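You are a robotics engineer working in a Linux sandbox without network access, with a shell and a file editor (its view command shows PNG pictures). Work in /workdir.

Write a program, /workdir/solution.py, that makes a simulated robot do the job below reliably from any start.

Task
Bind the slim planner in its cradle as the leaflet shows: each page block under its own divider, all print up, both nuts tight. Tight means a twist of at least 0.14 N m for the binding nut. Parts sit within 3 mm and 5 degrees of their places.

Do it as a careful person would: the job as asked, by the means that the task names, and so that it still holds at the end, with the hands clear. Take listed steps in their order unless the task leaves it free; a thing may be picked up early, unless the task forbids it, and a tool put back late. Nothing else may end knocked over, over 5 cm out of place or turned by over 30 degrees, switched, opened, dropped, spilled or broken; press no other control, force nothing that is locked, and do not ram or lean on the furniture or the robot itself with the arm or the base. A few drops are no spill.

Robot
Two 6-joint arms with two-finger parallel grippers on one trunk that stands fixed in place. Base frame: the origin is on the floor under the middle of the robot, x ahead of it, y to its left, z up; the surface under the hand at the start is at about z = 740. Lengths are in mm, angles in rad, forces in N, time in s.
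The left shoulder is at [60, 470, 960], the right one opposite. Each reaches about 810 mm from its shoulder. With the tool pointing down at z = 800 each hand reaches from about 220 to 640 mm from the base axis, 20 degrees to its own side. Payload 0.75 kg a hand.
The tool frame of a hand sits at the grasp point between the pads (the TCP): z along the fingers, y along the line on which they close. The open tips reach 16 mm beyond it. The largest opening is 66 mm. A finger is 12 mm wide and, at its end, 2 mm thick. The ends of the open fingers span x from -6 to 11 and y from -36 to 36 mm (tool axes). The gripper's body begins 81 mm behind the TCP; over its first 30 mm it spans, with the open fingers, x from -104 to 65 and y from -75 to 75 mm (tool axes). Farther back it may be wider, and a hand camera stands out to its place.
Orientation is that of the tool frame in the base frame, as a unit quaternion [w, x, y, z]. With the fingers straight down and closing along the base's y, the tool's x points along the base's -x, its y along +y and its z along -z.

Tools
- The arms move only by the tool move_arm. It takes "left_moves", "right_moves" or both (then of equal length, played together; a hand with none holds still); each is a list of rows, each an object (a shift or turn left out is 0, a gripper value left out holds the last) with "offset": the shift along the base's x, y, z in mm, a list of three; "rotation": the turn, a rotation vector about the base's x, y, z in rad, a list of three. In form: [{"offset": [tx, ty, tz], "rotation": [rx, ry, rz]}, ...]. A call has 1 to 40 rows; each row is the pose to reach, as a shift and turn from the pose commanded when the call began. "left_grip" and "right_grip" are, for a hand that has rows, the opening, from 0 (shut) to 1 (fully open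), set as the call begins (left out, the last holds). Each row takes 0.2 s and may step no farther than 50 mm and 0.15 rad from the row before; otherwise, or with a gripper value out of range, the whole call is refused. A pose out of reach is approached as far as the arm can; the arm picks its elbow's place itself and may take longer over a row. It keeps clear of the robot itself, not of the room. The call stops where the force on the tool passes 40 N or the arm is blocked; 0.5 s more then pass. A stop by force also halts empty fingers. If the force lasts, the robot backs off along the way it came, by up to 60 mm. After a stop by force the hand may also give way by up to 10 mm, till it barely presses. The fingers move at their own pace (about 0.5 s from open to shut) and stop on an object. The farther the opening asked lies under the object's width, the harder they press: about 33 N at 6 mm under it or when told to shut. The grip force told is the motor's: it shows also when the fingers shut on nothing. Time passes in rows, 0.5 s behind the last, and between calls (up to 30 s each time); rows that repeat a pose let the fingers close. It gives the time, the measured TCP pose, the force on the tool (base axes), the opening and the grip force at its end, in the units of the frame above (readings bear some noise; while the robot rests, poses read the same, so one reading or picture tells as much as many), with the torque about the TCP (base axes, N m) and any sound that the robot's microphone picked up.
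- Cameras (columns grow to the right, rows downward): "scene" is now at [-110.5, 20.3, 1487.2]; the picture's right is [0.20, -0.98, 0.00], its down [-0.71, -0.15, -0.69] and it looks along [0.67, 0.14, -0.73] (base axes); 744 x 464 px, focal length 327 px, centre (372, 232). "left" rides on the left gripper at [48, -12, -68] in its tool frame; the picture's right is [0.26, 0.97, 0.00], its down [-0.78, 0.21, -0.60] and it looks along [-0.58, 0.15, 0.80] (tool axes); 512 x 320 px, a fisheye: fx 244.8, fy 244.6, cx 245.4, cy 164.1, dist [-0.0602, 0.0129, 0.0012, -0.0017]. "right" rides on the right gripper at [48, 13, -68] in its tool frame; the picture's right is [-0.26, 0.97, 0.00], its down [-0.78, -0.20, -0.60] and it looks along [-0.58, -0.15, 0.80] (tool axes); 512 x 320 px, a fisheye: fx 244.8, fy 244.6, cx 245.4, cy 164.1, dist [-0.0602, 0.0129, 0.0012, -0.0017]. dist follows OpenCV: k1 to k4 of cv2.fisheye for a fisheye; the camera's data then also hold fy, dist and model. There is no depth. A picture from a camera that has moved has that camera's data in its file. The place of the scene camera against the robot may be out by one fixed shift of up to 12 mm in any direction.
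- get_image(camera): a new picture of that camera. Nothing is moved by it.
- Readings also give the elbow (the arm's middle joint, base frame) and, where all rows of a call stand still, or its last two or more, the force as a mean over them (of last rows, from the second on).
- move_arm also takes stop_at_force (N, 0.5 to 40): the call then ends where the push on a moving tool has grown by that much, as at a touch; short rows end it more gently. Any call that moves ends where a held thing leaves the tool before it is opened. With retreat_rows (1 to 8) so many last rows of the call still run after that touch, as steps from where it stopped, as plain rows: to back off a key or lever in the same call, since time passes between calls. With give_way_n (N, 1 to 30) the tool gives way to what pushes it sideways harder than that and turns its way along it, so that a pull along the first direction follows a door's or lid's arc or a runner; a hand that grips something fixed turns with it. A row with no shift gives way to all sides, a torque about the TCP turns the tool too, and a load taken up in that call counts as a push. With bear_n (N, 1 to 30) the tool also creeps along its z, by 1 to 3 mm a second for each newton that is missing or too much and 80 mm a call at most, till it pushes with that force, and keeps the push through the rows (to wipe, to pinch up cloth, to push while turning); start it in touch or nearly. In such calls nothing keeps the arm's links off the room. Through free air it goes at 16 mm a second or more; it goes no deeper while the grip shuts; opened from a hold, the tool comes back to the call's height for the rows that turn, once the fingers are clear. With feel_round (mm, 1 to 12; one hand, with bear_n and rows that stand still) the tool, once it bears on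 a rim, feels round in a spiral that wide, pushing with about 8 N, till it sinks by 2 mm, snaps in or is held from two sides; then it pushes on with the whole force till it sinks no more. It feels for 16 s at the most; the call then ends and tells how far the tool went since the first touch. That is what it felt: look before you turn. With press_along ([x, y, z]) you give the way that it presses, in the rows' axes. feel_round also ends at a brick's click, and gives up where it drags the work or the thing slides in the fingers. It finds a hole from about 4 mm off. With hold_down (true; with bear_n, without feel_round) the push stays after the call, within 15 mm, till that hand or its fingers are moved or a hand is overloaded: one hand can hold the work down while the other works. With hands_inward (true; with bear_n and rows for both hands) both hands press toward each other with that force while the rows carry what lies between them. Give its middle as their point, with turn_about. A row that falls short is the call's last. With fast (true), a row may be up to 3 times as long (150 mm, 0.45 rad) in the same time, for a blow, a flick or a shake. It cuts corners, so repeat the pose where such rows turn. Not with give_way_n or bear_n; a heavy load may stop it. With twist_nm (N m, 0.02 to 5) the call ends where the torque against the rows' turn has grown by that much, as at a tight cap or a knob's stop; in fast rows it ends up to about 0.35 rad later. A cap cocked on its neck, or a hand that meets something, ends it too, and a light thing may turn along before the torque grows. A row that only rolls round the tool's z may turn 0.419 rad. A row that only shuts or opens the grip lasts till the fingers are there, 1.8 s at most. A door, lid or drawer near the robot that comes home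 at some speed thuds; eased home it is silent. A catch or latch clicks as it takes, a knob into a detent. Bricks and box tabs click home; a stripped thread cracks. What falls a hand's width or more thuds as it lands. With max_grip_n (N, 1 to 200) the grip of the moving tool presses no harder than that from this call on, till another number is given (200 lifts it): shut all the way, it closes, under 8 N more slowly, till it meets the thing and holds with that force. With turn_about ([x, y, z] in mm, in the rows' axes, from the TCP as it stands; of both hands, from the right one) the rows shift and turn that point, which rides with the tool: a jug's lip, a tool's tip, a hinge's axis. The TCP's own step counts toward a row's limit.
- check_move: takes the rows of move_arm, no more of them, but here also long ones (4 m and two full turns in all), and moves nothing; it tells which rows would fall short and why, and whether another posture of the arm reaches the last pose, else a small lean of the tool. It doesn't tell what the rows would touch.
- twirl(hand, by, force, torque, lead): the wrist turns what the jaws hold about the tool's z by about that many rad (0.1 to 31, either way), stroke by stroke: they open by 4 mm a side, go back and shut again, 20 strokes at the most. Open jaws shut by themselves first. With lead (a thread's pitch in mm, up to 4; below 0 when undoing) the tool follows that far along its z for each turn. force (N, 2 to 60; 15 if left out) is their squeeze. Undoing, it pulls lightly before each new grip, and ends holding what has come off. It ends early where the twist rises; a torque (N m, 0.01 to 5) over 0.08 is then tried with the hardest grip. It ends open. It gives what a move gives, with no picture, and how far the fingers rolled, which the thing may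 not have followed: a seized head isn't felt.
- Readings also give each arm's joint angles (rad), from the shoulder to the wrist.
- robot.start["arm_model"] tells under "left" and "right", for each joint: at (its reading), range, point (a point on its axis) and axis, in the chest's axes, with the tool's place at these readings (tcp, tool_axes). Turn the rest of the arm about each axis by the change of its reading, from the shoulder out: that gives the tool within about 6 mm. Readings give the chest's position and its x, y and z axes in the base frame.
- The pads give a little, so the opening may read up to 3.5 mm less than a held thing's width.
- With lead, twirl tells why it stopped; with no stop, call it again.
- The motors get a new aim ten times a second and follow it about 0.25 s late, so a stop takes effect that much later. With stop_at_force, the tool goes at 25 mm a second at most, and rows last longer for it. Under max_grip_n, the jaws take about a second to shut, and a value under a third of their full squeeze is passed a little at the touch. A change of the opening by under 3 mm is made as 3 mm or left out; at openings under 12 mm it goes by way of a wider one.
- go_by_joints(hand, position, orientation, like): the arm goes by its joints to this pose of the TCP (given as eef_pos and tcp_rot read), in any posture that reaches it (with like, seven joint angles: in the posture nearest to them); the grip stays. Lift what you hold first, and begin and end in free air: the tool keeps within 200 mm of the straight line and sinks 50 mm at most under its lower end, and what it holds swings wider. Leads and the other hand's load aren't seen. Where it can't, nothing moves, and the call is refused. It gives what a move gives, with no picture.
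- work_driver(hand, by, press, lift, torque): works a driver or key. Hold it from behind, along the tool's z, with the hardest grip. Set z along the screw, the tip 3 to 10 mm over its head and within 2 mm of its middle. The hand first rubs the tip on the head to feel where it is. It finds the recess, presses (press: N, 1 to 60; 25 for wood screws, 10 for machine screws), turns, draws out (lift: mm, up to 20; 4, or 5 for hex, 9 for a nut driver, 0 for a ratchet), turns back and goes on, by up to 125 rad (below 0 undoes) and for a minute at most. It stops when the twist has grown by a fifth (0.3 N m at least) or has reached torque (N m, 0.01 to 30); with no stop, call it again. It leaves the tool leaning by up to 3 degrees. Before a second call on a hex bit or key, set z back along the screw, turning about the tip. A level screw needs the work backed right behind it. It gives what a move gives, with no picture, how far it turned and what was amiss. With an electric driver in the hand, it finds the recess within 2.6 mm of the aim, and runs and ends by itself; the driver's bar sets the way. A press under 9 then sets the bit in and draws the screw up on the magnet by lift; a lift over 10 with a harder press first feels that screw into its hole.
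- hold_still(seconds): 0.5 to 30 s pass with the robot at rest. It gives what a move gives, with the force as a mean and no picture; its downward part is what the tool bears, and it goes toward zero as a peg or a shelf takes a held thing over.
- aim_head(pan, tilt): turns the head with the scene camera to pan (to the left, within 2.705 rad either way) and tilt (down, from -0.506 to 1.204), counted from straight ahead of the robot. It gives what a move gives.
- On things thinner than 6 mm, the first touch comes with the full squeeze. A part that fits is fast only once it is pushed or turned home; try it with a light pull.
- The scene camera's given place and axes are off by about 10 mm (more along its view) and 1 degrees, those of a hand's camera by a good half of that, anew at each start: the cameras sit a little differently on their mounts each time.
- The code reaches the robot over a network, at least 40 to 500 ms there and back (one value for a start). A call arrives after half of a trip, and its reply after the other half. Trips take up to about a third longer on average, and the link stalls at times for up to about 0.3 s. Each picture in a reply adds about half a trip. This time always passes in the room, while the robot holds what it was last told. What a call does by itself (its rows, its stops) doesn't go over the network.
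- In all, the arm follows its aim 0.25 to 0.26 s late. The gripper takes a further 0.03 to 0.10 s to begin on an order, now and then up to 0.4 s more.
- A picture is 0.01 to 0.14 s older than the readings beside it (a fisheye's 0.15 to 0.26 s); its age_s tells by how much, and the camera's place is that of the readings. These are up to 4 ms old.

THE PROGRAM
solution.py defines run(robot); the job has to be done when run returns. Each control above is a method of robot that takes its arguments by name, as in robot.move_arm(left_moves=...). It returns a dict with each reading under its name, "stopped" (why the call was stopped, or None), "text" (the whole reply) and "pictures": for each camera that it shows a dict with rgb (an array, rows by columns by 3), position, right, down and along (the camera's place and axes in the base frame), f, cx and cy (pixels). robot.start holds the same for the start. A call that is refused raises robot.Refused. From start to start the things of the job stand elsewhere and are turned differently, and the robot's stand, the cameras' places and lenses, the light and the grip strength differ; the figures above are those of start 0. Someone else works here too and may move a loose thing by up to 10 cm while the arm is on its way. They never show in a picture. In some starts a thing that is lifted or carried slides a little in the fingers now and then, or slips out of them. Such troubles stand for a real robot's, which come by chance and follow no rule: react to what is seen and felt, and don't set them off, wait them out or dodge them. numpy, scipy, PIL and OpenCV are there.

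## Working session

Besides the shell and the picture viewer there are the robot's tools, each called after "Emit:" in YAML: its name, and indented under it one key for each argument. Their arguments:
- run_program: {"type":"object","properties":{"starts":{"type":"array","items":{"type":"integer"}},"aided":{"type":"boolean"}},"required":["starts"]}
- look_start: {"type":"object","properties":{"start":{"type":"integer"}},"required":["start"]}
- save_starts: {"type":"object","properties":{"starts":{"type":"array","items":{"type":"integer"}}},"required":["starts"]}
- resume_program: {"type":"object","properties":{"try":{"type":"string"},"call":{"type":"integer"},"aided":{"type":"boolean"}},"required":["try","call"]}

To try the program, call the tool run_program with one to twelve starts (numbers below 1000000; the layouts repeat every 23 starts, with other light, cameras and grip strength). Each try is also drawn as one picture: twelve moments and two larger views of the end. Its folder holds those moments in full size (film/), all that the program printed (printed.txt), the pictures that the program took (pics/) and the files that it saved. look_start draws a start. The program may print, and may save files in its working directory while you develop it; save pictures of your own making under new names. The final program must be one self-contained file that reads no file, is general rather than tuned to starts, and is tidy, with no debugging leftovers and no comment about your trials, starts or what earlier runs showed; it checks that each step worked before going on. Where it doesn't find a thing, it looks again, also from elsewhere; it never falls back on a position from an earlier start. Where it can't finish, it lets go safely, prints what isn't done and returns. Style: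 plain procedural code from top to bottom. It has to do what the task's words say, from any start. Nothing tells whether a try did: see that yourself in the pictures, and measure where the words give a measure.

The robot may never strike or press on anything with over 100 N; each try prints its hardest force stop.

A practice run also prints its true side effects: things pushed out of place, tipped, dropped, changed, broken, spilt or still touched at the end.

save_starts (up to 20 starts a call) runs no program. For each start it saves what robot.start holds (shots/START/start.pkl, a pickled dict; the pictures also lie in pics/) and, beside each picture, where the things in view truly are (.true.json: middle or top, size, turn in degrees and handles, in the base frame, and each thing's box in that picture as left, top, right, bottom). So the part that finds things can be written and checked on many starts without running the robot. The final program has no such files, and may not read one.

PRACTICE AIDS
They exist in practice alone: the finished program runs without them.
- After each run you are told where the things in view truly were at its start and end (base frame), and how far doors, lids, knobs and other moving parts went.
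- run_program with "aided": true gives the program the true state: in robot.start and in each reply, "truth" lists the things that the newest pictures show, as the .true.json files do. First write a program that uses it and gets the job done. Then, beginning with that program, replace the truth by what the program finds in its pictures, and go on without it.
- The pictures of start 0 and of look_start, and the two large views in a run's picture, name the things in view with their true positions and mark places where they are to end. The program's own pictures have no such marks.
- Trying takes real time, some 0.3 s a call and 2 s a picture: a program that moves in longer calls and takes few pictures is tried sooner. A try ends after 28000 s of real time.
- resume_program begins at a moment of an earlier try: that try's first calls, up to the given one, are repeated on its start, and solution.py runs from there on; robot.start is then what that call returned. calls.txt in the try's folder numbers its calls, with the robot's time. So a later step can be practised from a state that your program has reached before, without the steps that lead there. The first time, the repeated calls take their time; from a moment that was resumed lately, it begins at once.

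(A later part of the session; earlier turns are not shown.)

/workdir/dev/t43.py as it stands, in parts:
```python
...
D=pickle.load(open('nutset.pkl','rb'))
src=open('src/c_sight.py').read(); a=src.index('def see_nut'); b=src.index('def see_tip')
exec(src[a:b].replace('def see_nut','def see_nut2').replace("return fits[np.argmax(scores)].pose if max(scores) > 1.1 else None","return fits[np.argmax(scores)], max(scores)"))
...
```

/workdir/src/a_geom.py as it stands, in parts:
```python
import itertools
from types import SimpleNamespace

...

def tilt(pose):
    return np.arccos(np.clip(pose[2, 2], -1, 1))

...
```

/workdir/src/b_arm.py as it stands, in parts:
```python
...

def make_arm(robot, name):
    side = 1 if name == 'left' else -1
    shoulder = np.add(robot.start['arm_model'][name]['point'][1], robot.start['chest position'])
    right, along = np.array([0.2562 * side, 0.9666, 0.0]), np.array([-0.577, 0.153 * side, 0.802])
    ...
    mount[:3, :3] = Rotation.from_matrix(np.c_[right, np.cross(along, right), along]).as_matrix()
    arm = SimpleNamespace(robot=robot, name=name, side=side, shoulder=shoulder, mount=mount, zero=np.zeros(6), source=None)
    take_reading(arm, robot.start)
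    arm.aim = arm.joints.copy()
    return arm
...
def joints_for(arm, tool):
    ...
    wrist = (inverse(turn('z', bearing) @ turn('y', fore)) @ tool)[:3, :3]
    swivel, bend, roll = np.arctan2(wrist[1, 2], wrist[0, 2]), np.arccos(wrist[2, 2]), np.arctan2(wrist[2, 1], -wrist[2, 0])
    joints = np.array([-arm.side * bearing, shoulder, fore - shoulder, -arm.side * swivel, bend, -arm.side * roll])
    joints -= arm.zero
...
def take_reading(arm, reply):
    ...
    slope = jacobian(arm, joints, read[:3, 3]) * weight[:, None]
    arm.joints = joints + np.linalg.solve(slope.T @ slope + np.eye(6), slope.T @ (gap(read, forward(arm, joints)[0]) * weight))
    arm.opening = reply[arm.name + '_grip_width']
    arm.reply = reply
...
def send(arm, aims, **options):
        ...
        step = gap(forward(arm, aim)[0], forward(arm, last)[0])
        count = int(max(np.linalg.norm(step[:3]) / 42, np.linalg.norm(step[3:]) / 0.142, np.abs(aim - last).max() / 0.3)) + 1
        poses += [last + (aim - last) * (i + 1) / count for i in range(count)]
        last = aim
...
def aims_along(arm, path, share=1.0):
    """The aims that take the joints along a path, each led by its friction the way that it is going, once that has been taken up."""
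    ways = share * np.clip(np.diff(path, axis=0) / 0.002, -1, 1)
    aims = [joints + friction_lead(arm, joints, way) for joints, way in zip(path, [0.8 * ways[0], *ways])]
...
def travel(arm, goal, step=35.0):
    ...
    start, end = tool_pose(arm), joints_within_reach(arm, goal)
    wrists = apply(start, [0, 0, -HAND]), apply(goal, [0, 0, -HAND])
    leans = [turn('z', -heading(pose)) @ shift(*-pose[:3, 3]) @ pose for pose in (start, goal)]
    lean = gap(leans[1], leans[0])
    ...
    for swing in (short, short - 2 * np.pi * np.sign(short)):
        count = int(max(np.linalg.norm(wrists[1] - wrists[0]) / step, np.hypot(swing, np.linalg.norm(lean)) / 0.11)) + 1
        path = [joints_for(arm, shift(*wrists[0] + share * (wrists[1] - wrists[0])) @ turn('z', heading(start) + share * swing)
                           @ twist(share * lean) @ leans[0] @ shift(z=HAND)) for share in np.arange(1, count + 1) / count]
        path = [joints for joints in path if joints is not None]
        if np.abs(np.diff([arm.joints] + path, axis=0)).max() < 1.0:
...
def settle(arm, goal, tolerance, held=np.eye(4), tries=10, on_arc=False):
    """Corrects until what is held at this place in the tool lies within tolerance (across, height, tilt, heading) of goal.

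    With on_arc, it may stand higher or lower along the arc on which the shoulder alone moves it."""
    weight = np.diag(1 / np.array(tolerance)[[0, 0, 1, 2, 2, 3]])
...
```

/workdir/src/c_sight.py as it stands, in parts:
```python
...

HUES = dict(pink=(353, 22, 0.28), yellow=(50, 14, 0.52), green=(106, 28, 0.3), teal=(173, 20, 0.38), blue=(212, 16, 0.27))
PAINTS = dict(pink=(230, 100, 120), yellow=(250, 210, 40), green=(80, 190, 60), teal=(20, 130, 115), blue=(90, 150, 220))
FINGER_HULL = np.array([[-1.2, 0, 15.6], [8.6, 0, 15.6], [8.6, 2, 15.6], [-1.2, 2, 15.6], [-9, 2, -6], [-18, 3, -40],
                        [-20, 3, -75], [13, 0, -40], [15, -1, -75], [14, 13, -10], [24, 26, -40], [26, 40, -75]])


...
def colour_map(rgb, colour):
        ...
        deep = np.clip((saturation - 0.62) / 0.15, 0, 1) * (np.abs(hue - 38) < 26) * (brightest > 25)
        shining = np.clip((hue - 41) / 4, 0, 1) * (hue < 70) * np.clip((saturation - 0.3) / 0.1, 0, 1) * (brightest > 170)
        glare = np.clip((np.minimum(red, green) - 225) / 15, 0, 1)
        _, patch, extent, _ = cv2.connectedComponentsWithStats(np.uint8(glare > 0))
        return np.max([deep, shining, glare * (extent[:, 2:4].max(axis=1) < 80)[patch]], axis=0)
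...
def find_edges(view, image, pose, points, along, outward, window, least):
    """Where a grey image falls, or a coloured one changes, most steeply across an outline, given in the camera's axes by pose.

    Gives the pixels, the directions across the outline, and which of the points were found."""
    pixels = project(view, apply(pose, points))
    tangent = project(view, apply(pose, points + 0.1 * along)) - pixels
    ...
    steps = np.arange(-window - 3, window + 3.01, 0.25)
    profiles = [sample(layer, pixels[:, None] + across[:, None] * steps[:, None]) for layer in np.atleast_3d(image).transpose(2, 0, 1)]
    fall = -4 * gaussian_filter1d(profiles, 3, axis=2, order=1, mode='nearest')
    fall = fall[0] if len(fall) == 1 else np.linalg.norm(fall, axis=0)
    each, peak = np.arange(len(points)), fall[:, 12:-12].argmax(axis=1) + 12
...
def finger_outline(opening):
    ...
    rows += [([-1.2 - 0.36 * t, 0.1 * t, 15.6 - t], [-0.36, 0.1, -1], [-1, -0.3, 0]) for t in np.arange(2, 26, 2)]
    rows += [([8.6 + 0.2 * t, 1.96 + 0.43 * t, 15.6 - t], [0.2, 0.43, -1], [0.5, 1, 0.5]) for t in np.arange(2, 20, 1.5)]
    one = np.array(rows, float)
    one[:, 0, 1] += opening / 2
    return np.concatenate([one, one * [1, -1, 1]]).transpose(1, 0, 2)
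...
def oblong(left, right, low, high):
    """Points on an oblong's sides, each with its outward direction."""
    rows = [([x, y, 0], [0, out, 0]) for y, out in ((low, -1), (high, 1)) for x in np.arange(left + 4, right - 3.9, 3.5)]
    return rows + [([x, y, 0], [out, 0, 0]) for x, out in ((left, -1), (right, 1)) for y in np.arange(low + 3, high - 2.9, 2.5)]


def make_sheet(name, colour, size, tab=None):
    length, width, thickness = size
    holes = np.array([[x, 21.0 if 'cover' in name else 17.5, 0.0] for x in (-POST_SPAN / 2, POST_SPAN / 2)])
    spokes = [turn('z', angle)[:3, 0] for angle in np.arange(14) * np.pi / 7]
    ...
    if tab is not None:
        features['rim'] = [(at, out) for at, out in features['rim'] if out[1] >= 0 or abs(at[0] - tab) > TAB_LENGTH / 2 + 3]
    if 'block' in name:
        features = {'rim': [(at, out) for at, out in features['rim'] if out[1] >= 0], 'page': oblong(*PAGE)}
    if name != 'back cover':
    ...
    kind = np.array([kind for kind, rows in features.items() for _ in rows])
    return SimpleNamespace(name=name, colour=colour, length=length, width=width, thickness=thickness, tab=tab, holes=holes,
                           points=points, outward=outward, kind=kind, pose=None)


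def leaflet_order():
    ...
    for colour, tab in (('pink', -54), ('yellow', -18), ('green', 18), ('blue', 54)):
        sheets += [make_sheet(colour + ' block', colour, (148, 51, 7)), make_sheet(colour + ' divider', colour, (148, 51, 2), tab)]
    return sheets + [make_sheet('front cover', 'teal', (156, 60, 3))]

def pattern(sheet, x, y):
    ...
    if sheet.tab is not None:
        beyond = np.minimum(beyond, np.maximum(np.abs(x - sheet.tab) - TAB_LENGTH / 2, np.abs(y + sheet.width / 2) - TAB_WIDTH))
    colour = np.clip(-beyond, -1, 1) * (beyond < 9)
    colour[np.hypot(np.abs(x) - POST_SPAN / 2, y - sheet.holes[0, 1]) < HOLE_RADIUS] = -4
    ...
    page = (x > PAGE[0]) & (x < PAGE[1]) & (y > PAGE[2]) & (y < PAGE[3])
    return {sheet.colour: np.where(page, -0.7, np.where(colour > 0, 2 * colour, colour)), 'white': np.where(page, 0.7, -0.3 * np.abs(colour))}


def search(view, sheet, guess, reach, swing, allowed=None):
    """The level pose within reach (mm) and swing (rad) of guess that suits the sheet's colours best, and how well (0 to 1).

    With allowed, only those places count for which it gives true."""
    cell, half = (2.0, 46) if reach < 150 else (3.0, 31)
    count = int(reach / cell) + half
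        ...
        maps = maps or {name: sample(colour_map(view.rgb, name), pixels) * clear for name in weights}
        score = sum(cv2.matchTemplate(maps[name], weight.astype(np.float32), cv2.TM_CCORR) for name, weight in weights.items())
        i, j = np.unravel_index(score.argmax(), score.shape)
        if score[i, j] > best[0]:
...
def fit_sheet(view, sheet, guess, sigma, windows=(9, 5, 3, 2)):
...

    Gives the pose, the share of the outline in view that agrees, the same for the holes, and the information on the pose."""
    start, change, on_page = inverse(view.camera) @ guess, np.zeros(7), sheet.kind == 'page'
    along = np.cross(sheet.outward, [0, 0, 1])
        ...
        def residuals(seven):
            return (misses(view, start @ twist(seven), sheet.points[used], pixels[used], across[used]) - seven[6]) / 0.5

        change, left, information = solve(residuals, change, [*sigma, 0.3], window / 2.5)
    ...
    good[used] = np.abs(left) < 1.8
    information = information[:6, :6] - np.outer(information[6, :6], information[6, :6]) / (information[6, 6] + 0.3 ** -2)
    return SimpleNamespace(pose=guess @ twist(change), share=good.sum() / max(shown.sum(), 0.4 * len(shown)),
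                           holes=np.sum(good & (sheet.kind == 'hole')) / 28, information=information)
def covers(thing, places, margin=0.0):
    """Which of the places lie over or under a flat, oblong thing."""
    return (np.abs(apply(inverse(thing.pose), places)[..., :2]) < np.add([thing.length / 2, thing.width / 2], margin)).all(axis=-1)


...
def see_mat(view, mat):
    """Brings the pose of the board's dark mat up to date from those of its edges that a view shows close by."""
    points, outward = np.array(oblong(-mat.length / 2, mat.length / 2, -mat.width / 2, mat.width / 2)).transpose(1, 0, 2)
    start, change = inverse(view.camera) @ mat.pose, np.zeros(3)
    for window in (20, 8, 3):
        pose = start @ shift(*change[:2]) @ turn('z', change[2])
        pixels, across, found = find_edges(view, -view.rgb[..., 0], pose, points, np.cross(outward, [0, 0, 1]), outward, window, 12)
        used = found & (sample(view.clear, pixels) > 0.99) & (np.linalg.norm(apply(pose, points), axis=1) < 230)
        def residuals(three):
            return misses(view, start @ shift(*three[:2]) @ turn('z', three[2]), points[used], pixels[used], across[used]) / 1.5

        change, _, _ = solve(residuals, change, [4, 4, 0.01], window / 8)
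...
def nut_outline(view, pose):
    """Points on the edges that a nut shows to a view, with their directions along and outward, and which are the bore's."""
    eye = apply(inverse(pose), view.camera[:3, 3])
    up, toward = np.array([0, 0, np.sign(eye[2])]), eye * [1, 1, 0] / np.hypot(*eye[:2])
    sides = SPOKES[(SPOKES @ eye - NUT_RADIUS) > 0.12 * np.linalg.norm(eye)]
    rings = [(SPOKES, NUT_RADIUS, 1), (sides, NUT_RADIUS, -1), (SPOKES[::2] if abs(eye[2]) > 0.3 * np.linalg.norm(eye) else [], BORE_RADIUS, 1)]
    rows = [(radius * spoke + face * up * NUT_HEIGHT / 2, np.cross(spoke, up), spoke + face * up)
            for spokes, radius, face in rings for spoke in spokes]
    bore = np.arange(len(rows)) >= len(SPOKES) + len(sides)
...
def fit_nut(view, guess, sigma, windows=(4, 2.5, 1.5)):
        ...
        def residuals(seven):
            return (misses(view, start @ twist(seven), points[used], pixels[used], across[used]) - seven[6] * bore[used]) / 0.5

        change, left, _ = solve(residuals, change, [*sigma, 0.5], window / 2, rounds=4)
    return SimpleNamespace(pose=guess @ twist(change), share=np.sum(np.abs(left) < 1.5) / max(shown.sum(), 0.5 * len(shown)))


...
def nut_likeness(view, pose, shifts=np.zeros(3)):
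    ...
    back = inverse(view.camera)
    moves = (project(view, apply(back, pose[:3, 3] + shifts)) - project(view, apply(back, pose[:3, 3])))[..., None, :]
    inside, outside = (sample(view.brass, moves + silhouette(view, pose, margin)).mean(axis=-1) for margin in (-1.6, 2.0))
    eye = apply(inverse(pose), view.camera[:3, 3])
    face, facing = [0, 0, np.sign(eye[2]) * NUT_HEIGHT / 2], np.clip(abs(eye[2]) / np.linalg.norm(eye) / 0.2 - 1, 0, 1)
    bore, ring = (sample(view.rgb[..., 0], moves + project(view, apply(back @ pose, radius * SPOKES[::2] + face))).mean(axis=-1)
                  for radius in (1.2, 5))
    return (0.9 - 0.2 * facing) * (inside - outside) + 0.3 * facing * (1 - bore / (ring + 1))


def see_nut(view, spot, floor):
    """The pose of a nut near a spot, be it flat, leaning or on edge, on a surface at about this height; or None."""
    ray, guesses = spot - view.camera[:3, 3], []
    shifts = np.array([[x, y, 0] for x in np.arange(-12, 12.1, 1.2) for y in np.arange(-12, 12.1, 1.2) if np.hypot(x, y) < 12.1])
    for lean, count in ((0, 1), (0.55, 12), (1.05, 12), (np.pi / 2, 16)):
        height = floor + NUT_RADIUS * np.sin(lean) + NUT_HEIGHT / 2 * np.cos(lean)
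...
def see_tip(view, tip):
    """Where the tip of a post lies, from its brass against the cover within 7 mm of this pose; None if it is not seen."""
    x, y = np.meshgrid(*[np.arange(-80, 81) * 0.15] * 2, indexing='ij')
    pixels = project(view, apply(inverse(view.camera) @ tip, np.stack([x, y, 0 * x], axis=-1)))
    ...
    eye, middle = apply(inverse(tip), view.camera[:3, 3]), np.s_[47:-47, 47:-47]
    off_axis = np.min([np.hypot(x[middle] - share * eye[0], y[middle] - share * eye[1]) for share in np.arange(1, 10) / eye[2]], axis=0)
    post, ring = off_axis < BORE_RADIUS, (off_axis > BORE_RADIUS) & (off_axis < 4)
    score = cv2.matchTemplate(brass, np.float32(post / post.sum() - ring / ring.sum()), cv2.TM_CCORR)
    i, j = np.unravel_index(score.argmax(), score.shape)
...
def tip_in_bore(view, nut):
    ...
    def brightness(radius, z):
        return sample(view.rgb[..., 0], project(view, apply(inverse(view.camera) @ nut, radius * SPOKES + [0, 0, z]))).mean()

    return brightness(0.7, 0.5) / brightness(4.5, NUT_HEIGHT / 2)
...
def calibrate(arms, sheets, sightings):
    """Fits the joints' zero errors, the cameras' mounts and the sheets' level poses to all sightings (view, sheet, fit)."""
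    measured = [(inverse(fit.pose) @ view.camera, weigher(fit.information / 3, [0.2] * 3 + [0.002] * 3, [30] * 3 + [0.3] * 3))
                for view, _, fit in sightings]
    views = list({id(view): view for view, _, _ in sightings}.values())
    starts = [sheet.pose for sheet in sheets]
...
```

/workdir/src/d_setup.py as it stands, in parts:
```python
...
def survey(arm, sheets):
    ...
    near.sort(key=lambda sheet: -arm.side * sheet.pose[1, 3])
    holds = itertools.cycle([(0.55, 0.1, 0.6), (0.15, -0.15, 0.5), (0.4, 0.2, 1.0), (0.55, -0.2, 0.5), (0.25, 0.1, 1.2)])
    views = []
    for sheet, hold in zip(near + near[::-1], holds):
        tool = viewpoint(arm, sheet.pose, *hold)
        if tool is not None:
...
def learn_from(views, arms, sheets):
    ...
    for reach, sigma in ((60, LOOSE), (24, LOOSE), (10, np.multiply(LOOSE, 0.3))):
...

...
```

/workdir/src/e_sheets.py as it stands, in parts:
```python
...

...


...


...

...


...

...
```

```bash
cd /workdir && cat > dev/tidy1.py <<'EOF'
import re
def edit(name, pairs):
    p='src/'+name; t=open(p).read()
    for a,b in pairs:
        assert t.count(a)==1,(name,t.count(a),a)
        t=t.replace(a,b)
    open(p,'w').write(t)

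edit('a_geom.py',[('''import itertools
''','''"""Binds the slim planner: stacks its sheets on the two posts in the leaflet's order, then sets on both nuts and
tightens them.

The head's camera finds things roughly, and the hands' cameras measure them closely, once arms and cameras have been
calibrated on the sheets themselves. Each step is checked by sight or by feel, and done anew if it has not worked.
"""
import itertools
''')])

edit('b_arm.py',[
('''    arm = SimpleNamespace(robot=robot, name=name, side=side, shoulder=shoulder, mount=mount, zero=np.zeros(6), source=None)
''','''    arm = SimpleNamespace(robot=robot, name=name, side=side, shoulder=shoulder, mount=mount, zero=np.zeros(6),
                          source=None)
'''),
('''def make_arm(robot, name):
''','''def make_arm(robot, name):
    """All that is known of an arm: its camera's mount, its joints' zero errors, and where it took what it holds."""
'''),
('''    swivel, bend, roll = np.arctan2(wrist[1, 2], wrist[0, 2]), np.arccos(wrist[2, 2]), np.arctan2(wrist[2, 1], -wrist[2, 0])
''','''    swivel, roll = np.arctan2(wrist[1, 2], wrist[0, 2]), np.arctan2(wrist[2, 1], -wrist[2, 0])
    bend = np.arccos(wrist[2, 2])
'''),
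('''    arm.joints = joints + np.linalg.solve(slope.T @ slope + np.eye(6), slope.T @ (gap(read, forward(arm, joints)[0]) * weight))
''','''    error = gap(read, forward(arm, joints)[0]) * weight
    arm.joints = joints + np.linalg.solve(slope.T @ slope + np.eye(6), slope.T @ error)
'''),
('''        count = int(max(np.linalg.norm(step[:3]) / 42, np.linalg.norm(step[3:]) / 0.142, np.abs(aim - last).max() / 0.3)) + 1
''','''        count = 1 + int(max(np.linalg.norm(step[:3]) / 42, np.linalg.norm(step[3:]) / 0.142,
                            np.abs(aim - last).max() / 0.3))
'''),
('''    """The aims that take the joints along a path, each led by its friction the way that it is going, once that has been taken up."""
''','''    """The aims that take the joints along a path, each led by its friction the way that it is going."""
'''),
('''        count = int(max(np.linalg.norm(wrists[1] - wrists[0]) / step, np.hypot(swing, np.linalg.norm(lean)) / 0.11)) + 1
        path = [joints_for(arm, shift(*wrists[0] + share * (wrists[1] - wrists[0])) @ turn('z', heading(start) + share * swing)
                           @ twist(share * lean) @ leans[0] @ shift(z=HAND)) for share in np.arange(1, count + 1) / count]
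''','''        count = int(max(np.linalg.norm(way) / step, np.hypot(swing, np.linalg.norm(lean)) / 0.11)) + 1
        path = [joints_for(arm, shift(*wrist + share * way) @ turn('z', heading(start) + share * swing)
                           @ twist(share * lean) @ leans[0] @ shift(z=HAND))
                for share in np.arange(1, count + 1) / count]
'''),
('''    wrists = apply(start, [0, 0, -HAND]), apply(goal, [0, 0, -HAND])
''','''    wrist = apply(start, [0, 0, -HAND])
    way = apply(goal, [0, 0, -HAND]) - wrist
'''),
('''    """Corrects until what is held at this place in the tool lies within tolerance (across, height, tilt, heading) of goal.

''','''    """Corrects until the place held in the tool lies within tolerance (across, height, tilt, heading) of goal.

'''),
])

edit('c_sight.py',[
('''HUES = dict(pink=(353, 22, 0.28), yellow=(50, 14, 0.52), green=(106, 28, 0.3), teal=(173, 20, 0.38), blue=(212, 16, 0.27))
PAINTS = dict(pink=(230, 100, 120), yellow=(250, 210, 40), green=(80, 190, 60), teal=(20, 130, 115), blue=(90, 150, 220))
''','''HUES = dict(pink=(353, 22, 0.28), yellow=(50, 14, 0.52), green=(106, 28, 0.3), teal=(173, 20, 0.38),
            blue=(212, 16, 0.27))  # middle, spread, least saturation
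PAINTS = dict(pink=(230, 100, 120), yellow=(250, 210, 40), green=(80, 190, 60), teal=(20, 130, 115),
              blue=(90, 150, 220))
'''),
('''        shining = np.clip((hue - 41) / 4, 0, 1) * (hue < 70) * np.clip((saturation - 0.3) / 0.1, 0, 1) * (brightest > 170)
''','''        shining = np.clip((hue - 41) / 4, 0, 1) * (hue < 70) * np.clip((saturation - 0.3) / 0.1, 0, 1)
        shining *= brightest > 170
'''),
('''    """Where a grey image falls, or a coloured one changes, most steeply across an outline, given in the camera's axes by pose.

    Gives the pixels, the directions across the outline, and which of the points were found."""
''','''    """Where a grey image falls, or a coloured one changes, most steeply across an outline.

    The pose is the outline's in the camera's axes. Gives the pixels, the directions across the outline, and which
    of the points were found."""
'''),
('''    profiles = [sample(layer, pixels[:, None] + across[:, None] * steps[:, None]) for layer in np.atleast_3d(image).transpose(2, 0, 1)]
''','''    profiles = [sample(layer, pixels[:, None] + across[:, None] * steps[:, None])
                for layer in np.atleast_3d(image).transpose(2, 0, 1)]
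'''),
('''    rows += [([8.6 + 0.2 * t, 1.96 + 0.43 * t, 15.6 - t], [0.2, 0.43, -1], [0.5, 1, 0.5]) for t in np.arange(2, 20, 1.5)]
''','''    rows += [([8.6 + 0.2 * t, 1.96 + 0.43 * t, 15.6 - t], [0.2, 0.43, -1], [0.5, 1, 0.5])
             for t in np.arange(2, 20, 1.5)]
'''),
('''    rows = [([x, y, 0], [0, out, 0]) for y, out in ((low, -1), (high, 1)) for x in np.arange(left + 4, right - 3.9, 3.5)]
    return rows + [([x, y, 0], [out, 0, 0]) for x, out in ((left, -1), (right, 1)) for y in np.arange(low + 3, high - 2.9, 2.5)]
''','''    xs, ys = np.arange(left + 4, right - 3.9, 3.5), np.arange(low + 3, high - 2.9, 2.5)
    return ([([x, y, 0], [0, out, 0]) for y, out in ((low, -1), (high, 1)) for x in xs]
            + [([x, y, 0], [out, 0, 0]) for x, out in ((left, -1), (right, 1)) for y in ys])
'''),
('''def make_sheet(name, colour, size, tab=None):
''','''def make_sheet(name, colour, size, tab=None):
    """A sheet with the edges by which it is measured; tab tells where along it a divider's tab lies."""
'''),
('''        features['rim'] = [(at, out) for at, out in features['rim'] if out[1] >= 0 or abs(at[0] - tab) > TAB_LENGTH / 2 + 3]
''','''        features['rim'] = [(at, out) for at, out in features['rim']
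                           if out[1] >= 0 or abs(at[0] - tab) > TAB_LENGTH / 2 + 3]
'''),
('''    return SimpleNamespace(name=name, colour=colour, length=length, width=width, thickness=thickness, tab=tab, holes=holes,
                           points=points, outward=outward, kind=kind, pose=None)
''','''    return SimpleNamespace(name=name, colour=colour, length=length, width=width, thickness=thickness, tab=tab,
                           holes=holes, points=points, outward=outward, kind=kind, pose=None)
'''),
('''        sheets += [make_sheet(colour + ' block', colour, (148, 51, 7)), make_sheet(colour + ' divider', colour, (148, 51, 2), tab)]
''','''        sheets.append(make_sheet(colour + ' block', colour, (148, 51, 7)))
        sheets.append(make_sheet(colour + ' divider', colour, (148, 51, 2), tab))
'''),
('''        beyond = np.minimum(beyond, np.maximum(np.abs(x - sheet.tab) - TAB_LENGTH / 2, np.abs(y + sheet.width / 2) - TAB_WIDTH))
''','''        beyond_tab = np.maximum(np.abs(x - sheet.tab) - TAB_LENGTH / 2, np.abs(y + sheet.width / 2) - TAB_WIDTH)
        beyond = np.minimum(beyond, beyond_tab)
'''),
('''    return {sheet.colour: np.where(page, -0.7, np.where(colour > 0, 2 * colour, colour)), 'white': np.where(page, 0.7, -0.3 * np.abs(colour))}
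''','''    return {sheet.colour: np.where(page, -0.7, np.where(colour > 0, 2 * colour, colour)),
            'white': np.where(page, 0.7, -0.3 * np.abs(colour))}
'''),
('''    """The level pose within reach (mm) and swing (rad) of guess that suits the sheet's colours best, and how well (0 to 1).

    With allowed, only those places count for which it gives true."""
''','''    """The level pose within reach (mm) and swing (rad) of guess that suits the sheet's colours best.

    Gives it with a score from 0 to 1. With allowed, only those places count for which that gives true."""
'''),
('''        score = sum(cv2.matchTemplate(maps[name], weight.astype(np.float32), cv2.TM_CCORR) for name, weight in weights.items())
''','''        score = sum(cv2.matchTemplate(maps[name], np.float32(weight), cv2.TM_CCORR) for name, weight in weights.items())
'''),
('''    Gives the pose, the share of the outline in view that agrees, the same for the holes, and the information on the pose."""
''','''    Gives the pose, the information on it, and the shares of the outline in view and of the holes that agree."""
'''),
('''            return (misses(view, start @ twist(seven), sheet.points[used], pixels[used], across[used]) - seven[6]) / 0.5
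''','''            return (misses(view, start @ twist(seven), sheet.points[used], pixels[used], across[used]) - seven[6]) / 0.5
'''),
('''    information = information[:6, :6] - np.outer(information[6, :6], information[6, :6]) / (information[6, 6] + 0.3 ** -2)
''','''    shared = information[6, :6]
    information = information[:6, :6] - np.outer(shared, shared) / (information[6, 6] + 0.3 ** -2)
'''),
('''    return (np.abs(apply(inverse(thing.pose), places)[..., :2]) < np.add([thing.length / 2, thing.width / 2], margin)).all(axis=-1)
''','''    half = np.add([thing.length / 2, thing.width / 2], margin)
    return (np.abs(apply(inverse(thing.pose), places)[..., :2]) < half).all(axis=-1)
'''),
('''    points, outward = np.array(oblong(-mat.length / 2, mat.length / 2, -mat.width / 2, mat.width / 2)).transpose(1, 0, 2)
    start, change = inverse(view.camera) @ mat.pose, np.zeros(3)
''','''    rim = oblong(-mat.length / 2, mat.length / 2, -mat.width / 2, mat.width / 2)
    points, outward = np.array(rim).transpose(1, 0, 2)
    start, change, along = inverse(view.camera) @ mat.pose, np.zeros(3), np.cross(outward, [0, 0, 1])
'''),
('''find_edges(view, -view.rgb[..., 0], pose, points, np.cross(outward, [0, 0, 1]), outward, window, 12)''','''find_edges(view, -view.rgb[..., 0], pose, points, along, outward, window, 12)'''),
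('''            return misses(view, start @ shift(*three[:2]) @ turn('z', three[2]), points[used], pixels[used], across[used]) / 1.5
''','''            moved = start @ shift(*three[:2]) @ turn('z', three[2])
            return misses(view, moved, points[used], pixels[used], across[used]) / 1.5
'''),
('''    """Points on the edges that a nut shows to a view, with their directions along and outward, and which are the bore's."""
''','''    """Points on the edges that a nut shows to a view, their directions along and outward, and which are the bore's."""
'''),
('''    rings = [(SPOKES, NUT_RADIUS, 1), (sides, NUT_RADIUS, -1), (SPOKES[::2] if abs(eye[2]) > 0.3 * np.linalg.norm(eye) else [], BORE_RADIUS, 1)]
''','''    rings = [(SPOKES, NUT_RADIUS, 1), (sides, NUT_RADIUS, -1),
             (SPOKES[::2] if abs(eye[2]) > 0.3 * np.linalg.norm(eye) else [], BORE_RADIUS, 1)]
'''),
('''            return (misses(view, start @ twist(seven), points[used], pixels[used], across[used]) - seven[6] * bore[used]) / 0.5
''','''            off = misses(view, start @ twist(seven), points[used], pixels[used], across[used])
            return (off - seven[6] * bore[used]) / 0.5
'''),
('''    return SimpleNamespace(pose=guess @ twist(change), share=np.sum(np.abs(left) < 1.5) / max(shown.sum(), 0.5 * len(shown)))
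''','''    share = np.sum(np.abs(left) < 1.5) / max(shown.sum(), 0.5 * len(shown))
    return SimpleNamespace(pose=guess @ twist(change), share=share)
'''),
('''    moves = (project(view, apply(back, pose[:3, 3] + shifts)) - project(view, apply(back, pose[:3, 3])))[..., None, :]
    inside, outside = (sample(view.brass, moves + silhouette(view, pose, margin)).mean(axis=-1) for margin in (-1.6, 2.0))
    eye = apply(inverse(pose), view.camera[:3, 3])
    face, facing = [0, 0, np.sign(eye[2]) * NUT_HEIGHT / 2], np.clip(abs(eye[2]) / np.linalg.norm(eye) / 0.2 - 1, 0, 1)
    bore, ring = (sample(view.rgb[..., 0], moves + project(view, apply(back @ pose, radius * SPOKES[::2] + face))).mean(axis=-1)
                  for radius in (1.2, 5))
''','''    moves = (project(view, apply(back, pose[:3, 3] + shifts)) - project(view, apply(back, pose[:3, 3])))[..., None, :]
    inside, outside = (sample(view.brass, moves + silhouette(view, pose, margin)).mean(axis=-1)
                       for margin in (-1.6, 2.0))
    eye = apply(inverse(pose), view.camera[:3, 3])
    face, facing = [0, 0, np.sign(eye[2]) * NUT_HEIGHT / 2], np.clip(abs(eye[2]) / np.linalg.norm(eye) / 0.2 - 1, 0, 1)
    circles = (project(view, apply(back @ pose, radius * SPOKES[::2] + face)) for radius in (1.2, 5))
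    bore, ring = (sample(view.rgb[..., 0], moves + circle).mean(axis=-1) for circle in circles)
'''),
('''    ray, guesses = spot - view.camera[:3, 3], []
    shifts = np.array([[x, y, 0] for x in np.arange(-12, 12.1, 1.2) for y in np.arange(-12, 12.1, 1.2) if np.hypot(x, y) < 12.1])
''','''    ray, steps, guesses = spot - view.camera[:3, 3], np.arange(-12, 12.1, 1.2), []
    shifts = np.array([[x, y, 0] for x in steps for y in steps if np.hypot(x, y) < 12.1])
'''),
('''    """Where the tip of a post lies, from its brass against the cover within 7 mm of this pose; None if it is not seen."""
''','''    """Where the tip of a post lies, from its brass against the cover within 7 mm of this pose; or None."""
'''),
('''    off_axis = np.min([np.hypot(x[middle] - share * eye[0], y[middle] - share * eye[1]) for share in np.arange(1, 10) / eye[2]], axis=0)
''','''    off_axis = np.min([np.hypot(x[middle] - share * eye[0], y[middle] - share * eye[1])
                       for share in np.arange(1, 10) / eye[2]], axis=0)
'''),
('''        return sample(view.rgb[..., 0], project(view, apply(inverse(view.camera) @ nut, radius * SPOKES + [0, 0, z]))).mean()
''','''        circle = project(view, apply(inverse(view.camera) @ nut, radius * SPOKES + [0, 0, z]))
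        return sample(view.rgb[..., 0], circle).mean()
'''),
('''    """Fits the joints' zero errors, the cameras' mounts and the sheets' level poses to all sightings (view, sheet, fit)."""
    measured = [(inverse(fit.pose) @ view.camera, weigher(fit.information / 3, [0.2] * 3 + [0.002] * 3, [30] * 3 + [0.3] * 3))
                for view, _, fit in sightings]
''','''    """Fits the joints' zero errors, the cameras' mounts and the sheets' level poses to sightings (view, sheet, fit)."""
    floor, ceiling = [0.2] * 3 + [0.002] * 3, [30] * 3 + [0.3] * 3
    measured = [(inverse(fit.pose) @ view.camera, weigher(fit.information / 3, floor, ceiling))
                for view, _, fit in sightings]
'''),
])

edit('d_setup.py',[
('''    holds = itertools.cycle([(0.55, 0.1, 0.6), (0.15, -0.15, 0.5), (0.4, 0.2, 1.0), (0.55, -0.2, 0.5), (0.25, 0.1, 1.2)])
    views = []
    for sheet, hold in zip(near + near[::-1], holds):
''','''    holds = [(0.55, 0.1, 0.6), (0.15, -0.15, 0.5), (0.4, 0.2, 1.0), (0.55, -0.2, 0.5), (0.25, 0.1, 1.2)]
    views = []
    for sheet, hold in zip(near + near[::-1], itertools.cycle(holds)):
'''),
('''        sightings = [(view, sheet, sight(view, sheet, sheet.pose, reach, 0.15, sigma)) for view in views for sheet in sheets
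                     if np.linalg.norm((sheet.pose[:3, 3] - view.camera[:3, 3])[:2]) < 160]
''','''        sightings = [(view, sheet, sight(view, sheet, sheet.pose, reach, 0.15, sigma)) for view in views
                     for sheet in sheets if np.linalg.norm((sheet.pose[:3, 3] - view.camera[:3, 3])[:2]) < 160]
'''),
('''            if any(seen is sheet and np.cos(heading(fit.pose) - heading(sheet.pose)) < 0 for _, seen, fit in sightings):
''','''            if any(seen is sheet and not same_way(fit.pose, sheet.pose) for _, seen, fit in sightings):
'''),
('''        sightings = [(view, sheet, fit) for view, sheet, fit in sightings if np.cos(heading(fit.pose) - heading(sheet.pose)) > 0]
''','''        sightings = [(view, sheet, fit) for view, sheet, fit in sightings if same_way(fit.pose, sheet.pose)]
'''),
('''    return min(sum(view.arm is arm for view, _, _ in sightings) for arm in arms) >= 8 and np.median(np.abs(errors)) < 1.5
''','''    fewest = min(sum(view.arm is arm for view, _, _ in sightings) for arm in arms)
    return fewest >= 8 and np.median(np.abs(errors)) < 1.5
'''),
])
edit('a_geom.py',[('''def tilt(pose):
''','''def same_way(pose, other):
    return np.cos(heading(pose) - heading(other)) > 0


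def tilt(pose):
''')])

edit('e_sheets.py',[
('''FINGER_POINTS = np.array([[x, y, z] for z, xs, ys in ((16, (-3, 4, 10), (0, 3)), (6, (-6, 3, 11), (0, 7)), (-8, (-10, 2, 14), (1, 13)),
                                                      (-24, (-15, 2, 18), (2, 20))) for x in xs for y in ys])
''','''FINGER_SECTIONS = (((-3, 4, 10), (0, 3), 16), ((-6, 3, 11), (0, 7), 6), ((-10, 2, 14), (1, 13), -8),
                   ((-15, 2, 18), (2, 20), -24))
FINGER_POINTS = np.array([[x, y, z] for xs, ys, z in FINGER_SECTIONS for x in xs for y in ys])
'''),
('''    return things + [box(sheet.pose, sheet.length, sheet.width + 8 * bool(sheet.tab)) for sheet in work.loose if sheet is not but]
''','''    return things + [box(sheet.pose, sheet.length, sheet.width + TAB_WIDTH * bool(sheet.tab))
                     for sheet in work.loose if sheet is not but]
'''),
('''    move_joints(arm, np.array([0, drop / -jacobian(arm, arm.joints + arm.zero, tool_pose(arm)[:3, 3])[2, 1], 0, 0, 0, 0]))
''','''    sink = -jacobian(arm, arm.joints + arm.zero, tool_pose(arm)[:3, 3])[2, 1]
    move_joints(arm, np.array([0, drop / sink, 0, 0, 0, 0]))
'''),
('''    return planner @ shift(*work.back.holes[0] - sheet.holes[0] + [0, 0, sheet.thickness]) @ inverse(work.back.pose) @ stack_top(work)
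''','''    on_posts = shift(*work.back.holes[0] - sheet.holes[0] + [0, 0, sheet.thickness])
    return planner @ on_posts @ inverse(work.back.pose) @ stack_top(work)
'''),
('''    for way, x, pitch, roll in sorted(options, key=lambda o: abs(o[1] - 4) + 40 * abs(o[2] - 0.52) + 300 * abs(o[3])):
        depth = min(max(sheet.thickness + 2.5, 5.5) + 25 * abs(roll), max(room - 2 - 33 * abs(roll), sheet.thickness * (roll == 0)))
''','''    for way, x, pitch, roll in sorted(options, key=lambda o: abs(o[1] - 4) + 40 * abs(o[2] - 0.52) + 300 * abs(o[3])):
        depth = min(max(sheet.thickness + 2.5, 5.5) + 25 * abs(roll),
                    max(room - 2 - 33 * abs(roll), sheet.thickness * (roll == 0)))
'''),
('''            grips.append(turn('z', np.pi * (way < 0)) @ shift(x, 0, -depth) @ leaning(pitch, roll) @ shift(*-FINGER_TIP))
''','''            fingertips = turn('z', np.pi * (way < 0)) @ shift(x, 0, -depth) @ leaning(pitch, roll)
            grips.append(fingertips @ shift(*-FINGER_TIP))
'''),
('''    return [pose for pose in poses if np.linalg.norm(pose[:3, 3] - sheet.pose[:3, 3]) > 1
            and any(suits_posts(work, arm, sheet, grip) for arm, grip in itertools.islice(ways_to_take(work, sheet, pose), 12))]
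''','''    return [pose for pose in poses if np.linalg.norm(pose[:3, 3] - sheet.pose[:3, 3]) > 1 and any(
        suits_posts(work, arm, sheet, grip) for arm, grip in itertools.islice(ways_to_take(work, sheet, pose), 12))]
'''),
('''    things, start = obstacles(work, sheet), joints_for(arm, sheet.pose @ grip)
''','''    things, start = obstacles(work, sheet), joints_within_reach(arm, sheet.pose @ grip)
'''),
('''    return min(rests, key=lambda rest: np.abs(joints_for(arm, rest @ grip) - (arm.joints if start is None else start)).sum(), default=None)
''','''    return min(rests, key=lambda rest: np.abs(joints_for(arm, rest @ grip) - start).sum(), default=None)
'''),
('''    """The arm and grip to take a sheet with, and the rest to bring it to first if it cannot go straight to the posts."""
''','''    """The arm and grip to take a sheet with, and the rest to bring it to if it cannot go straight to the posts."""
'''),
('''    level_fit, free_fit = (sight(view, sheet, guess, reach, swing, sigma, allowed) for sigma in (LYING, LOOSE))
    if free_fit and (not level_fit or tilt(free_fit.pose) > 0.03 or abs(free_fit.pose[2, 3] - level_fit.pose[2, 3]) > 2):
''','''    level_fit, free_fit = (sight(view, sheet, guess, reach, swing, sigma, allowed) for sigma in (LYING, LOOSE))
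    if free_fit and (not level_fit or tilt(free_fit.pose) > 0.03 or abs((free_fit.pose - level_fit.pose)[2, 3]) > 2):
'''),
('''        slips = [shift(x, 0, z) @ turn('y', pitch) for x in (0, -7, 7) for z in (0, -4) for pitch in (0, -0.15, 0.15, -0.35, 0.35)]
        fit = max((fit_sheet(view, sheet, guess @ slip, IN_HAND) for slip in slips), key=lambda fit: fit.share + 0.3 * fit.holes)
    if margin and fit_sheet(view, sheet, guess, np.multiply(IN_HAND, 0.002), (2,)).share > max(fit.share - margin, 0.55):
        return held
''','''        fits = [fit_sheet(view, sheet, guess @ (shift(x, 0, z) @ turn('y', pitch)), IN_HAND)
                for x in (0, -7, 7) for z in (0, -4) for pitch in (0, -0.15, 0.15, -0.35, 0.35)]
        fit = max(fits, key=lambda fit: fit.share + 0.3 * fit.holes)
    if margin and fit_sheet(view, sheet, guess, 0.002 * np.array(IN_HAND), (2,)).share > max(fit.share - margin, 0.55):
        return held
'''),
('''    """The back cover's pose as this arm finds it by the top sheet, from the poses in which it puts sheets on; or None."""
''','''    """The back cover's pose as this arm finds it by the top sheet, from where it puts sheets on; or None."""
'''),
('''        hover(work, arm, guess @ shift(x, y, POST_HEIGHT + 8 + z + 14 * bool(work.bound)) @ leaning(0.52) @ shift(*-FINGER_TIP))
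        fit = sight(look(arm), top, guess @ on_top, 16, 0.1, [4, 4, 1, 0.002, 0.002, 0.05], least=0.5 if work.bound else 0.7)
        if fit and np.cos(heading(fit.pose) - heading(guess)) > 0:
''','''        height = POST_HEIGHT + 8 + z + 14 * bool(work.bound)
        hover(work, arm, guess @ shift(x, y, height) @ leaning(0.52) @ shift(*-FINGER_TIP))
        fit = sight(look(arm), top, guess @ on_top, 16, 0.1, IN_CRADLE, least=0.5 if work.bound else 0.7)
        if fit and same_way(fit.pose, guess):
'''),
('''IN_HAND = [4, 1.5, 3, 0.03, 0.08, 0.02]
''','''IN_HAND = [4, 1.5, 3, 0.03, 0.08, 0.02]
IN_CRADLE = [4, 4, 1, 0.002, 0.002, 0.05]
'''),
('''    if 2.2 < np.linalg.norm((apply(seen, work.back.holes) - apply(arm.planner, work.back.holes))[:, :2], axis=1).max() < 25:
''','''    shifts = apply(seen, work.back.holes) - apply(arm.planner, work.back.holes)
    if 2.2 < np.linalg.norm(shifts[:, :2], axis=1).max() < 25:
'''),
('''    hover(work, arm, at_height(place, arm.planner[2, 3] + POST_HEIGHT + 22) @ shift(6) @ leaning(0.52) @ shift(*-FINGER_TIP))
''','''    above = at_height(place, arm.planner[2, 3] + POST_HEIGHT + 22)
    hover(work, arm, above @ shift(6) @ leaning(0.52) @ shift(*-FINGER_TIP))
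'''),
('''    pose, score = max((search(view, sheet, at_height(place, z), 12, 0.13) for z in heights), key=lambda found: found[1])
''','''    pose, score = max((search(view, sheet, at_height(place, z), 12, 0.13) for z in heights), key=lambda found: found[1])
'''),
('''    return score > max(0.3, search(view, before, stack_top(work), 8, 0)[1]) and np.hypot(*off[:2]) < 7 and abs(off[5]) < 0.1
''','''    in_place = np.hypot(*off[:2]) < 7 and abs(off[5]) < 0.1
    return score > max(0.3, search(view, before, stack_top(work), 8, 0)[1]) and in_place
'''),
('''    """Presses the top sheet down with the shut fingers between the posts. Tells whether it then lies as low as place."""
''','''    """Presses the top sheet down with the shut fingers between the posts. Tells whether it lies as low as place."""
'''),
])

edit('f_nuts.py',[
('''    return np.all([np.linalg.norm((places - post)[..., :2], axis=-1) > 6 for post in apply(work.back.pose, work.back.holes)], axis=0)
''','''    posts = apply(work.back.pose, work.back.holes)
    return np.all([np.linalg.norm((places - post)[..., :2], axis=-1) > 6 for post in posts], axis=0)
'''),
('''    """Places near middle at which a view shows what may be a loose nut: on the board or the table, or on the planner."""
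''','''    """Places near middle at which a view shows what may be a loose nut: on the board, the table or the planner."""
'''),
('''    """Looks for a loose nut from the head and then closely; failing that, all over the board with the hands' cameras."""
''','''    """Looks for a loose nut from the head and then closely; failing that, all over the board from the hands."""
'''),
('''    for spot in itertools.chain(spots, (middle + [x, y, 0] for y in (-360, -240, -120, 120, 240, 360) for x in (-80, 100))):
''','''    all_over = (middle + [x, y, 0] for y in (-360, -240, -120, 120, 240, 360) for x in (-80, 100))
    for spot in itertools.chain(spots, all_over):
'''),
('''    """Ways to take a nut across its knurl with a level closing line, as (pitch, mm off its middle, the tool's pose in its axes).

    With a pitch of CARRY_PITCH against its axis it can go straight to a post; with the others it is first laid flat."""
''','''    """Ways to take a nut across its knurl, as (pitch, mm off its middle, the tool's pose in its axes).

    With a pitch of CARRY_PITCH against its axis it can go straight to a post; with the others it is first laid flat."""
'''),
('''    for pitch, face, angle in itertools.product((CARRY_PITCH, 0.3, 0, -0.3, -0.6, -1.0, 1.0), faces, np.arange(36) * np.pi / 18):
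''','''    pitches = CARRY_PITCH, 0.3, 0, -0.3, -0.6, -1.0, 1.0
    for pitch, face, angle in itertools.product(pitches, faces, np.arange(36) * np.pi / 18):
'''),
('''                yield pitch, aside, grip @ shift(2.9 * tool[2, 0] - 3.7 + aside, 0, -0.8 * abs(aside * tool[2, 0]) - depth)
''','''                place = shift(2.9 * tool[2, 0] - 3.7 + aside, 0, -0.8 * abs(aside * tool[2, 0]) - depth)
                yield pitch, aside, grip @ place
'''),
('''        ways = [(room_for(arm, nut @ grip, things) - 0.4 * abs(aside), arm, grip) for _, aside, grip in grips for arm in work.arms
                if all(in_reach(arm, shift(z=z) @ nut @ grip, 0.08) for z in (0, 30)) and is_clear(nut @ grip, NUT_OPENING, things)]
''','''        ways = [(room_for(arm, nut @ grip, things) - 0.4 * abs(aside), arm, grip)
                for _, aside, grip in grips for arm in work.arms
                if all(in_reach(arm, shift(z=z) @ nut @ grip, 0.08) for z in (0, 30))
                and is_clear(nut @ grip, NUT_OPENING, things)]
'''),
('''    """A mark for how much a pose can be missed by, with the fingers still clear and the joints within their range."""
    misses_clear = [is_clear(shift(*size * spoke) @ tool, NUT_OPENING, things) for size in (3, 6) for spoke in SPOKES[::7]]
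    joints = joints_for(arm, tool)
    return sum(misses_clear) + 4 * min(np.min(joints - JOINT_LOW), np.min(JOINT_HIGH - joints), 0.4) - 0.3 * abs(joints[3])
''','''    """A mark for how much a pose can be missed by, with the fingers still clear and the joints within their range."""
    clear = sum(is_clear(shift(*size * spoke) @ tool, NUT_OPENING, things) for size in (3, 6) for spoke in SPOKES[::7])
    joints = joints_for(arm, tool)
    return clear + 4 * min(np.min(joints - JOINT_LOW), np.min(JOINT_HIGH - joints), 0.4) - 0.3 * abs(joints[3])
'''),
('''    """Brings an open hand just over a loose nut, wherever that lies now. Gives the arm, the nut's pose, the pitch and the grip."""
''','''    """Brings an open hand just over a loose nut, wherever that lies now.

    Gives the arm, the nut's pose, the pitch, and the tool's pose to grip it in."""
'''),
('''    slips = [shift(x, 0, z) @ turn('y', pitch) for pitch in (0, -0.3, 0.3, -0.6, 0.6) for x in (0, -3, 3) for z in (0, -3)]
    fit = fit_nut(view, tool_pose(arm) @ held, [2, 0.5, 2, 0.001, 0.001, 0.001])
    if fit.share < 0.85:
        fit = max([fit] + [fit_nut(view, tool_pose(arm) @ held @ slip, [2, 0.5, 2, 0.02, 0.1, 0.001]) for slip in slips],
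                  key=lambda fit: fit.share)
''','''    guess = tool_pose(arm) @ held
    fit = fit_nut(view, guess, [2, 0.5, 2, 0.001, 0.001, 0.001])
    if fit.share < 0.85:
        slid = [fit_nut(view, guess @ (shift(x, 0, z) @ turn('y', pitch)), [2, 0.5, 2, 0.02, 0.1, 0.001])
                for pitch in (0, -0.3, 0.3, -0.6, 0.6) for x in (0, -3, 3) for z in (0, -3)]
        fit = max([fit] + slid, key=lambda fit: fit.share)
'''),
('''    """Grips the nut under the hand and lifts it. Gives its pose in the tool's axes, with its x toward the camera's side."""
''','''    """Grips the nut under the hand and lifts it. Gives its pose in the tool's axes, its x toward the camera's side."""
'''),
('''        if in_reach(arm, tool) and is_clear(tool, NUT_OPENING, things) and not any(covers(thing, place, 24) for thing in things):
''','''        free = not any(covers(thing, place, 24) for thing in things)
        if free and in_reach(arm, tool) and is_clear(tool, NUT_OPENING, things):
'''),
('''    fit = max((fit_nut(view, guess, [1.5, 1.5, 2, 0.002, 0.002, 0.001]) for guess in guesses), key=lambda fit: fit.share)
''','''    fits = [fit_nut(view, guess, [1.5, 1.5, 2, 0.002, 0.002, 0.001]) for guess in guesses]
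    fit = max(fits, key=lambda fit: fit.share)
'''),
('''    return shift(*fit.pose[:3, 3]) if fit.share > 0.55 and nut_likeness(view, fit.pose) > 0.3 and np.hypot(*off[:2]) < 4.5 else None
''','''    is_there = fit.share > 0.55 and nut_likeness(view, fit.pose) > 0.3 and np.hypot(*off[:2]) < 4.5
    return shift(*fit.pose[:3, 3]) if is_there else None
'''),
('''# No hand reaches the far post with its fingers upright. So the fingers lean, and swing round the post with the nut between them.
''','''# The far post is beyond the reach of upright fingers. So they lean, and swing round the post with the nut between them.
'''),
('''    return max((swing for swing in np.arange(0, 1.26, 0.05)
                if all(in_reach(arm, turning_pose(arm, nut @ shift(z=z), side * swing), 0.17) for side in (-1, 1) for z in (-6, 20))), default=0)
''','''    return max((swing for swing in np.arange(0, 1.26, 0.05)
                if all(in_reach(arm, turning_pose(arm, nut @ shift(z=z), side * swing), 0.17)
                       for side in (-1, 1) for z in (-6, 20))), default=0)
'''),
('''    """Swings the hand round a nut, after waiting some rows for the fingers. The aims depend on the nut alone, so swings repeat closely."""
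''','''    """Swings the hand round a nut, after waiting some rows for the fingers.

    The aims depend on the nut alone, so swings repeat closely."""
'''),
('''    """Swings the hand clockwise round a nut. Gives the twist (N m) about the post as read at so many stops on the way."""
''','''    """Swings the hand clockwise round a nut. Gives the twist (N m) about the post at so many stops on the way."""
'''),
('''    """Grips the nut and turns it by one swing, bearing down so as not to lift the planner; lets go and swings back. Gives the twists."""
''','''    """Grips the nut and turns it by one swing, bearing down so as not to lift the planner; lets go and swings back.

    Gives the twists on the way."""
'''),
('''    """Runs the nut on a post down and turns it until it slips in the fingers at a twist well over what counts as tight."""
''','''    """Runs the nut on a post down, and on until it slips in the fingers at a twist well over what counts as tight."""
'''),
('''        twists = stroke(arm, nut, swing, TURN_GRIP_N + 6 * (len(peaks) > 2), int(swing / 0.085) if nearly_down or count == 0 else 1) - idle
''','''        stops = int(swing / 0.085) if nearly_down or count == 0 else 1
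        twists = stroke(arm, nut, swing, TURN_GRIP_N + 6 * (len(peaks) > 2), stops) - idle
'''),
])
edit('g_job.py',[
('''    work = SimpleNamespace(robot=robot, arms=[make_arm(robot, name) for name in ('left', 'right')], bound=[], nuts=[],
                           left=[sheet.name for sheet in leaflet_order()[1:]] + ['putting the nuts on', 'tightening the nuts'])
''','''    arms = [make_arm(robot, name) for name in ('left', 'right')]
    steps = [sheet.name for sheet in leaflet_order()[1:]] + ['putting the nuts on', 'tightening the nuts']
    work = SimpleNamespace(robot=robot, arms=arms, bound=[], nuts=[], left=steps)
'''),
('''def prepare(work):
''','''def prepare(work):
    """Gets to know the place, and has each arm measure the planner for itself."""
'''),
('''def tighten(work, post):
''','''def tighten(work, post):
    """Screws a nut down; if that fails, makes sure that it is on its post and begins anew."""
'''),
])
EOF
python3 dev/tidy1.py && grep -n '.\{121,\}' src/*.py | grep -v DEBUG | cut -c1-200
```

```text
(no output)
```

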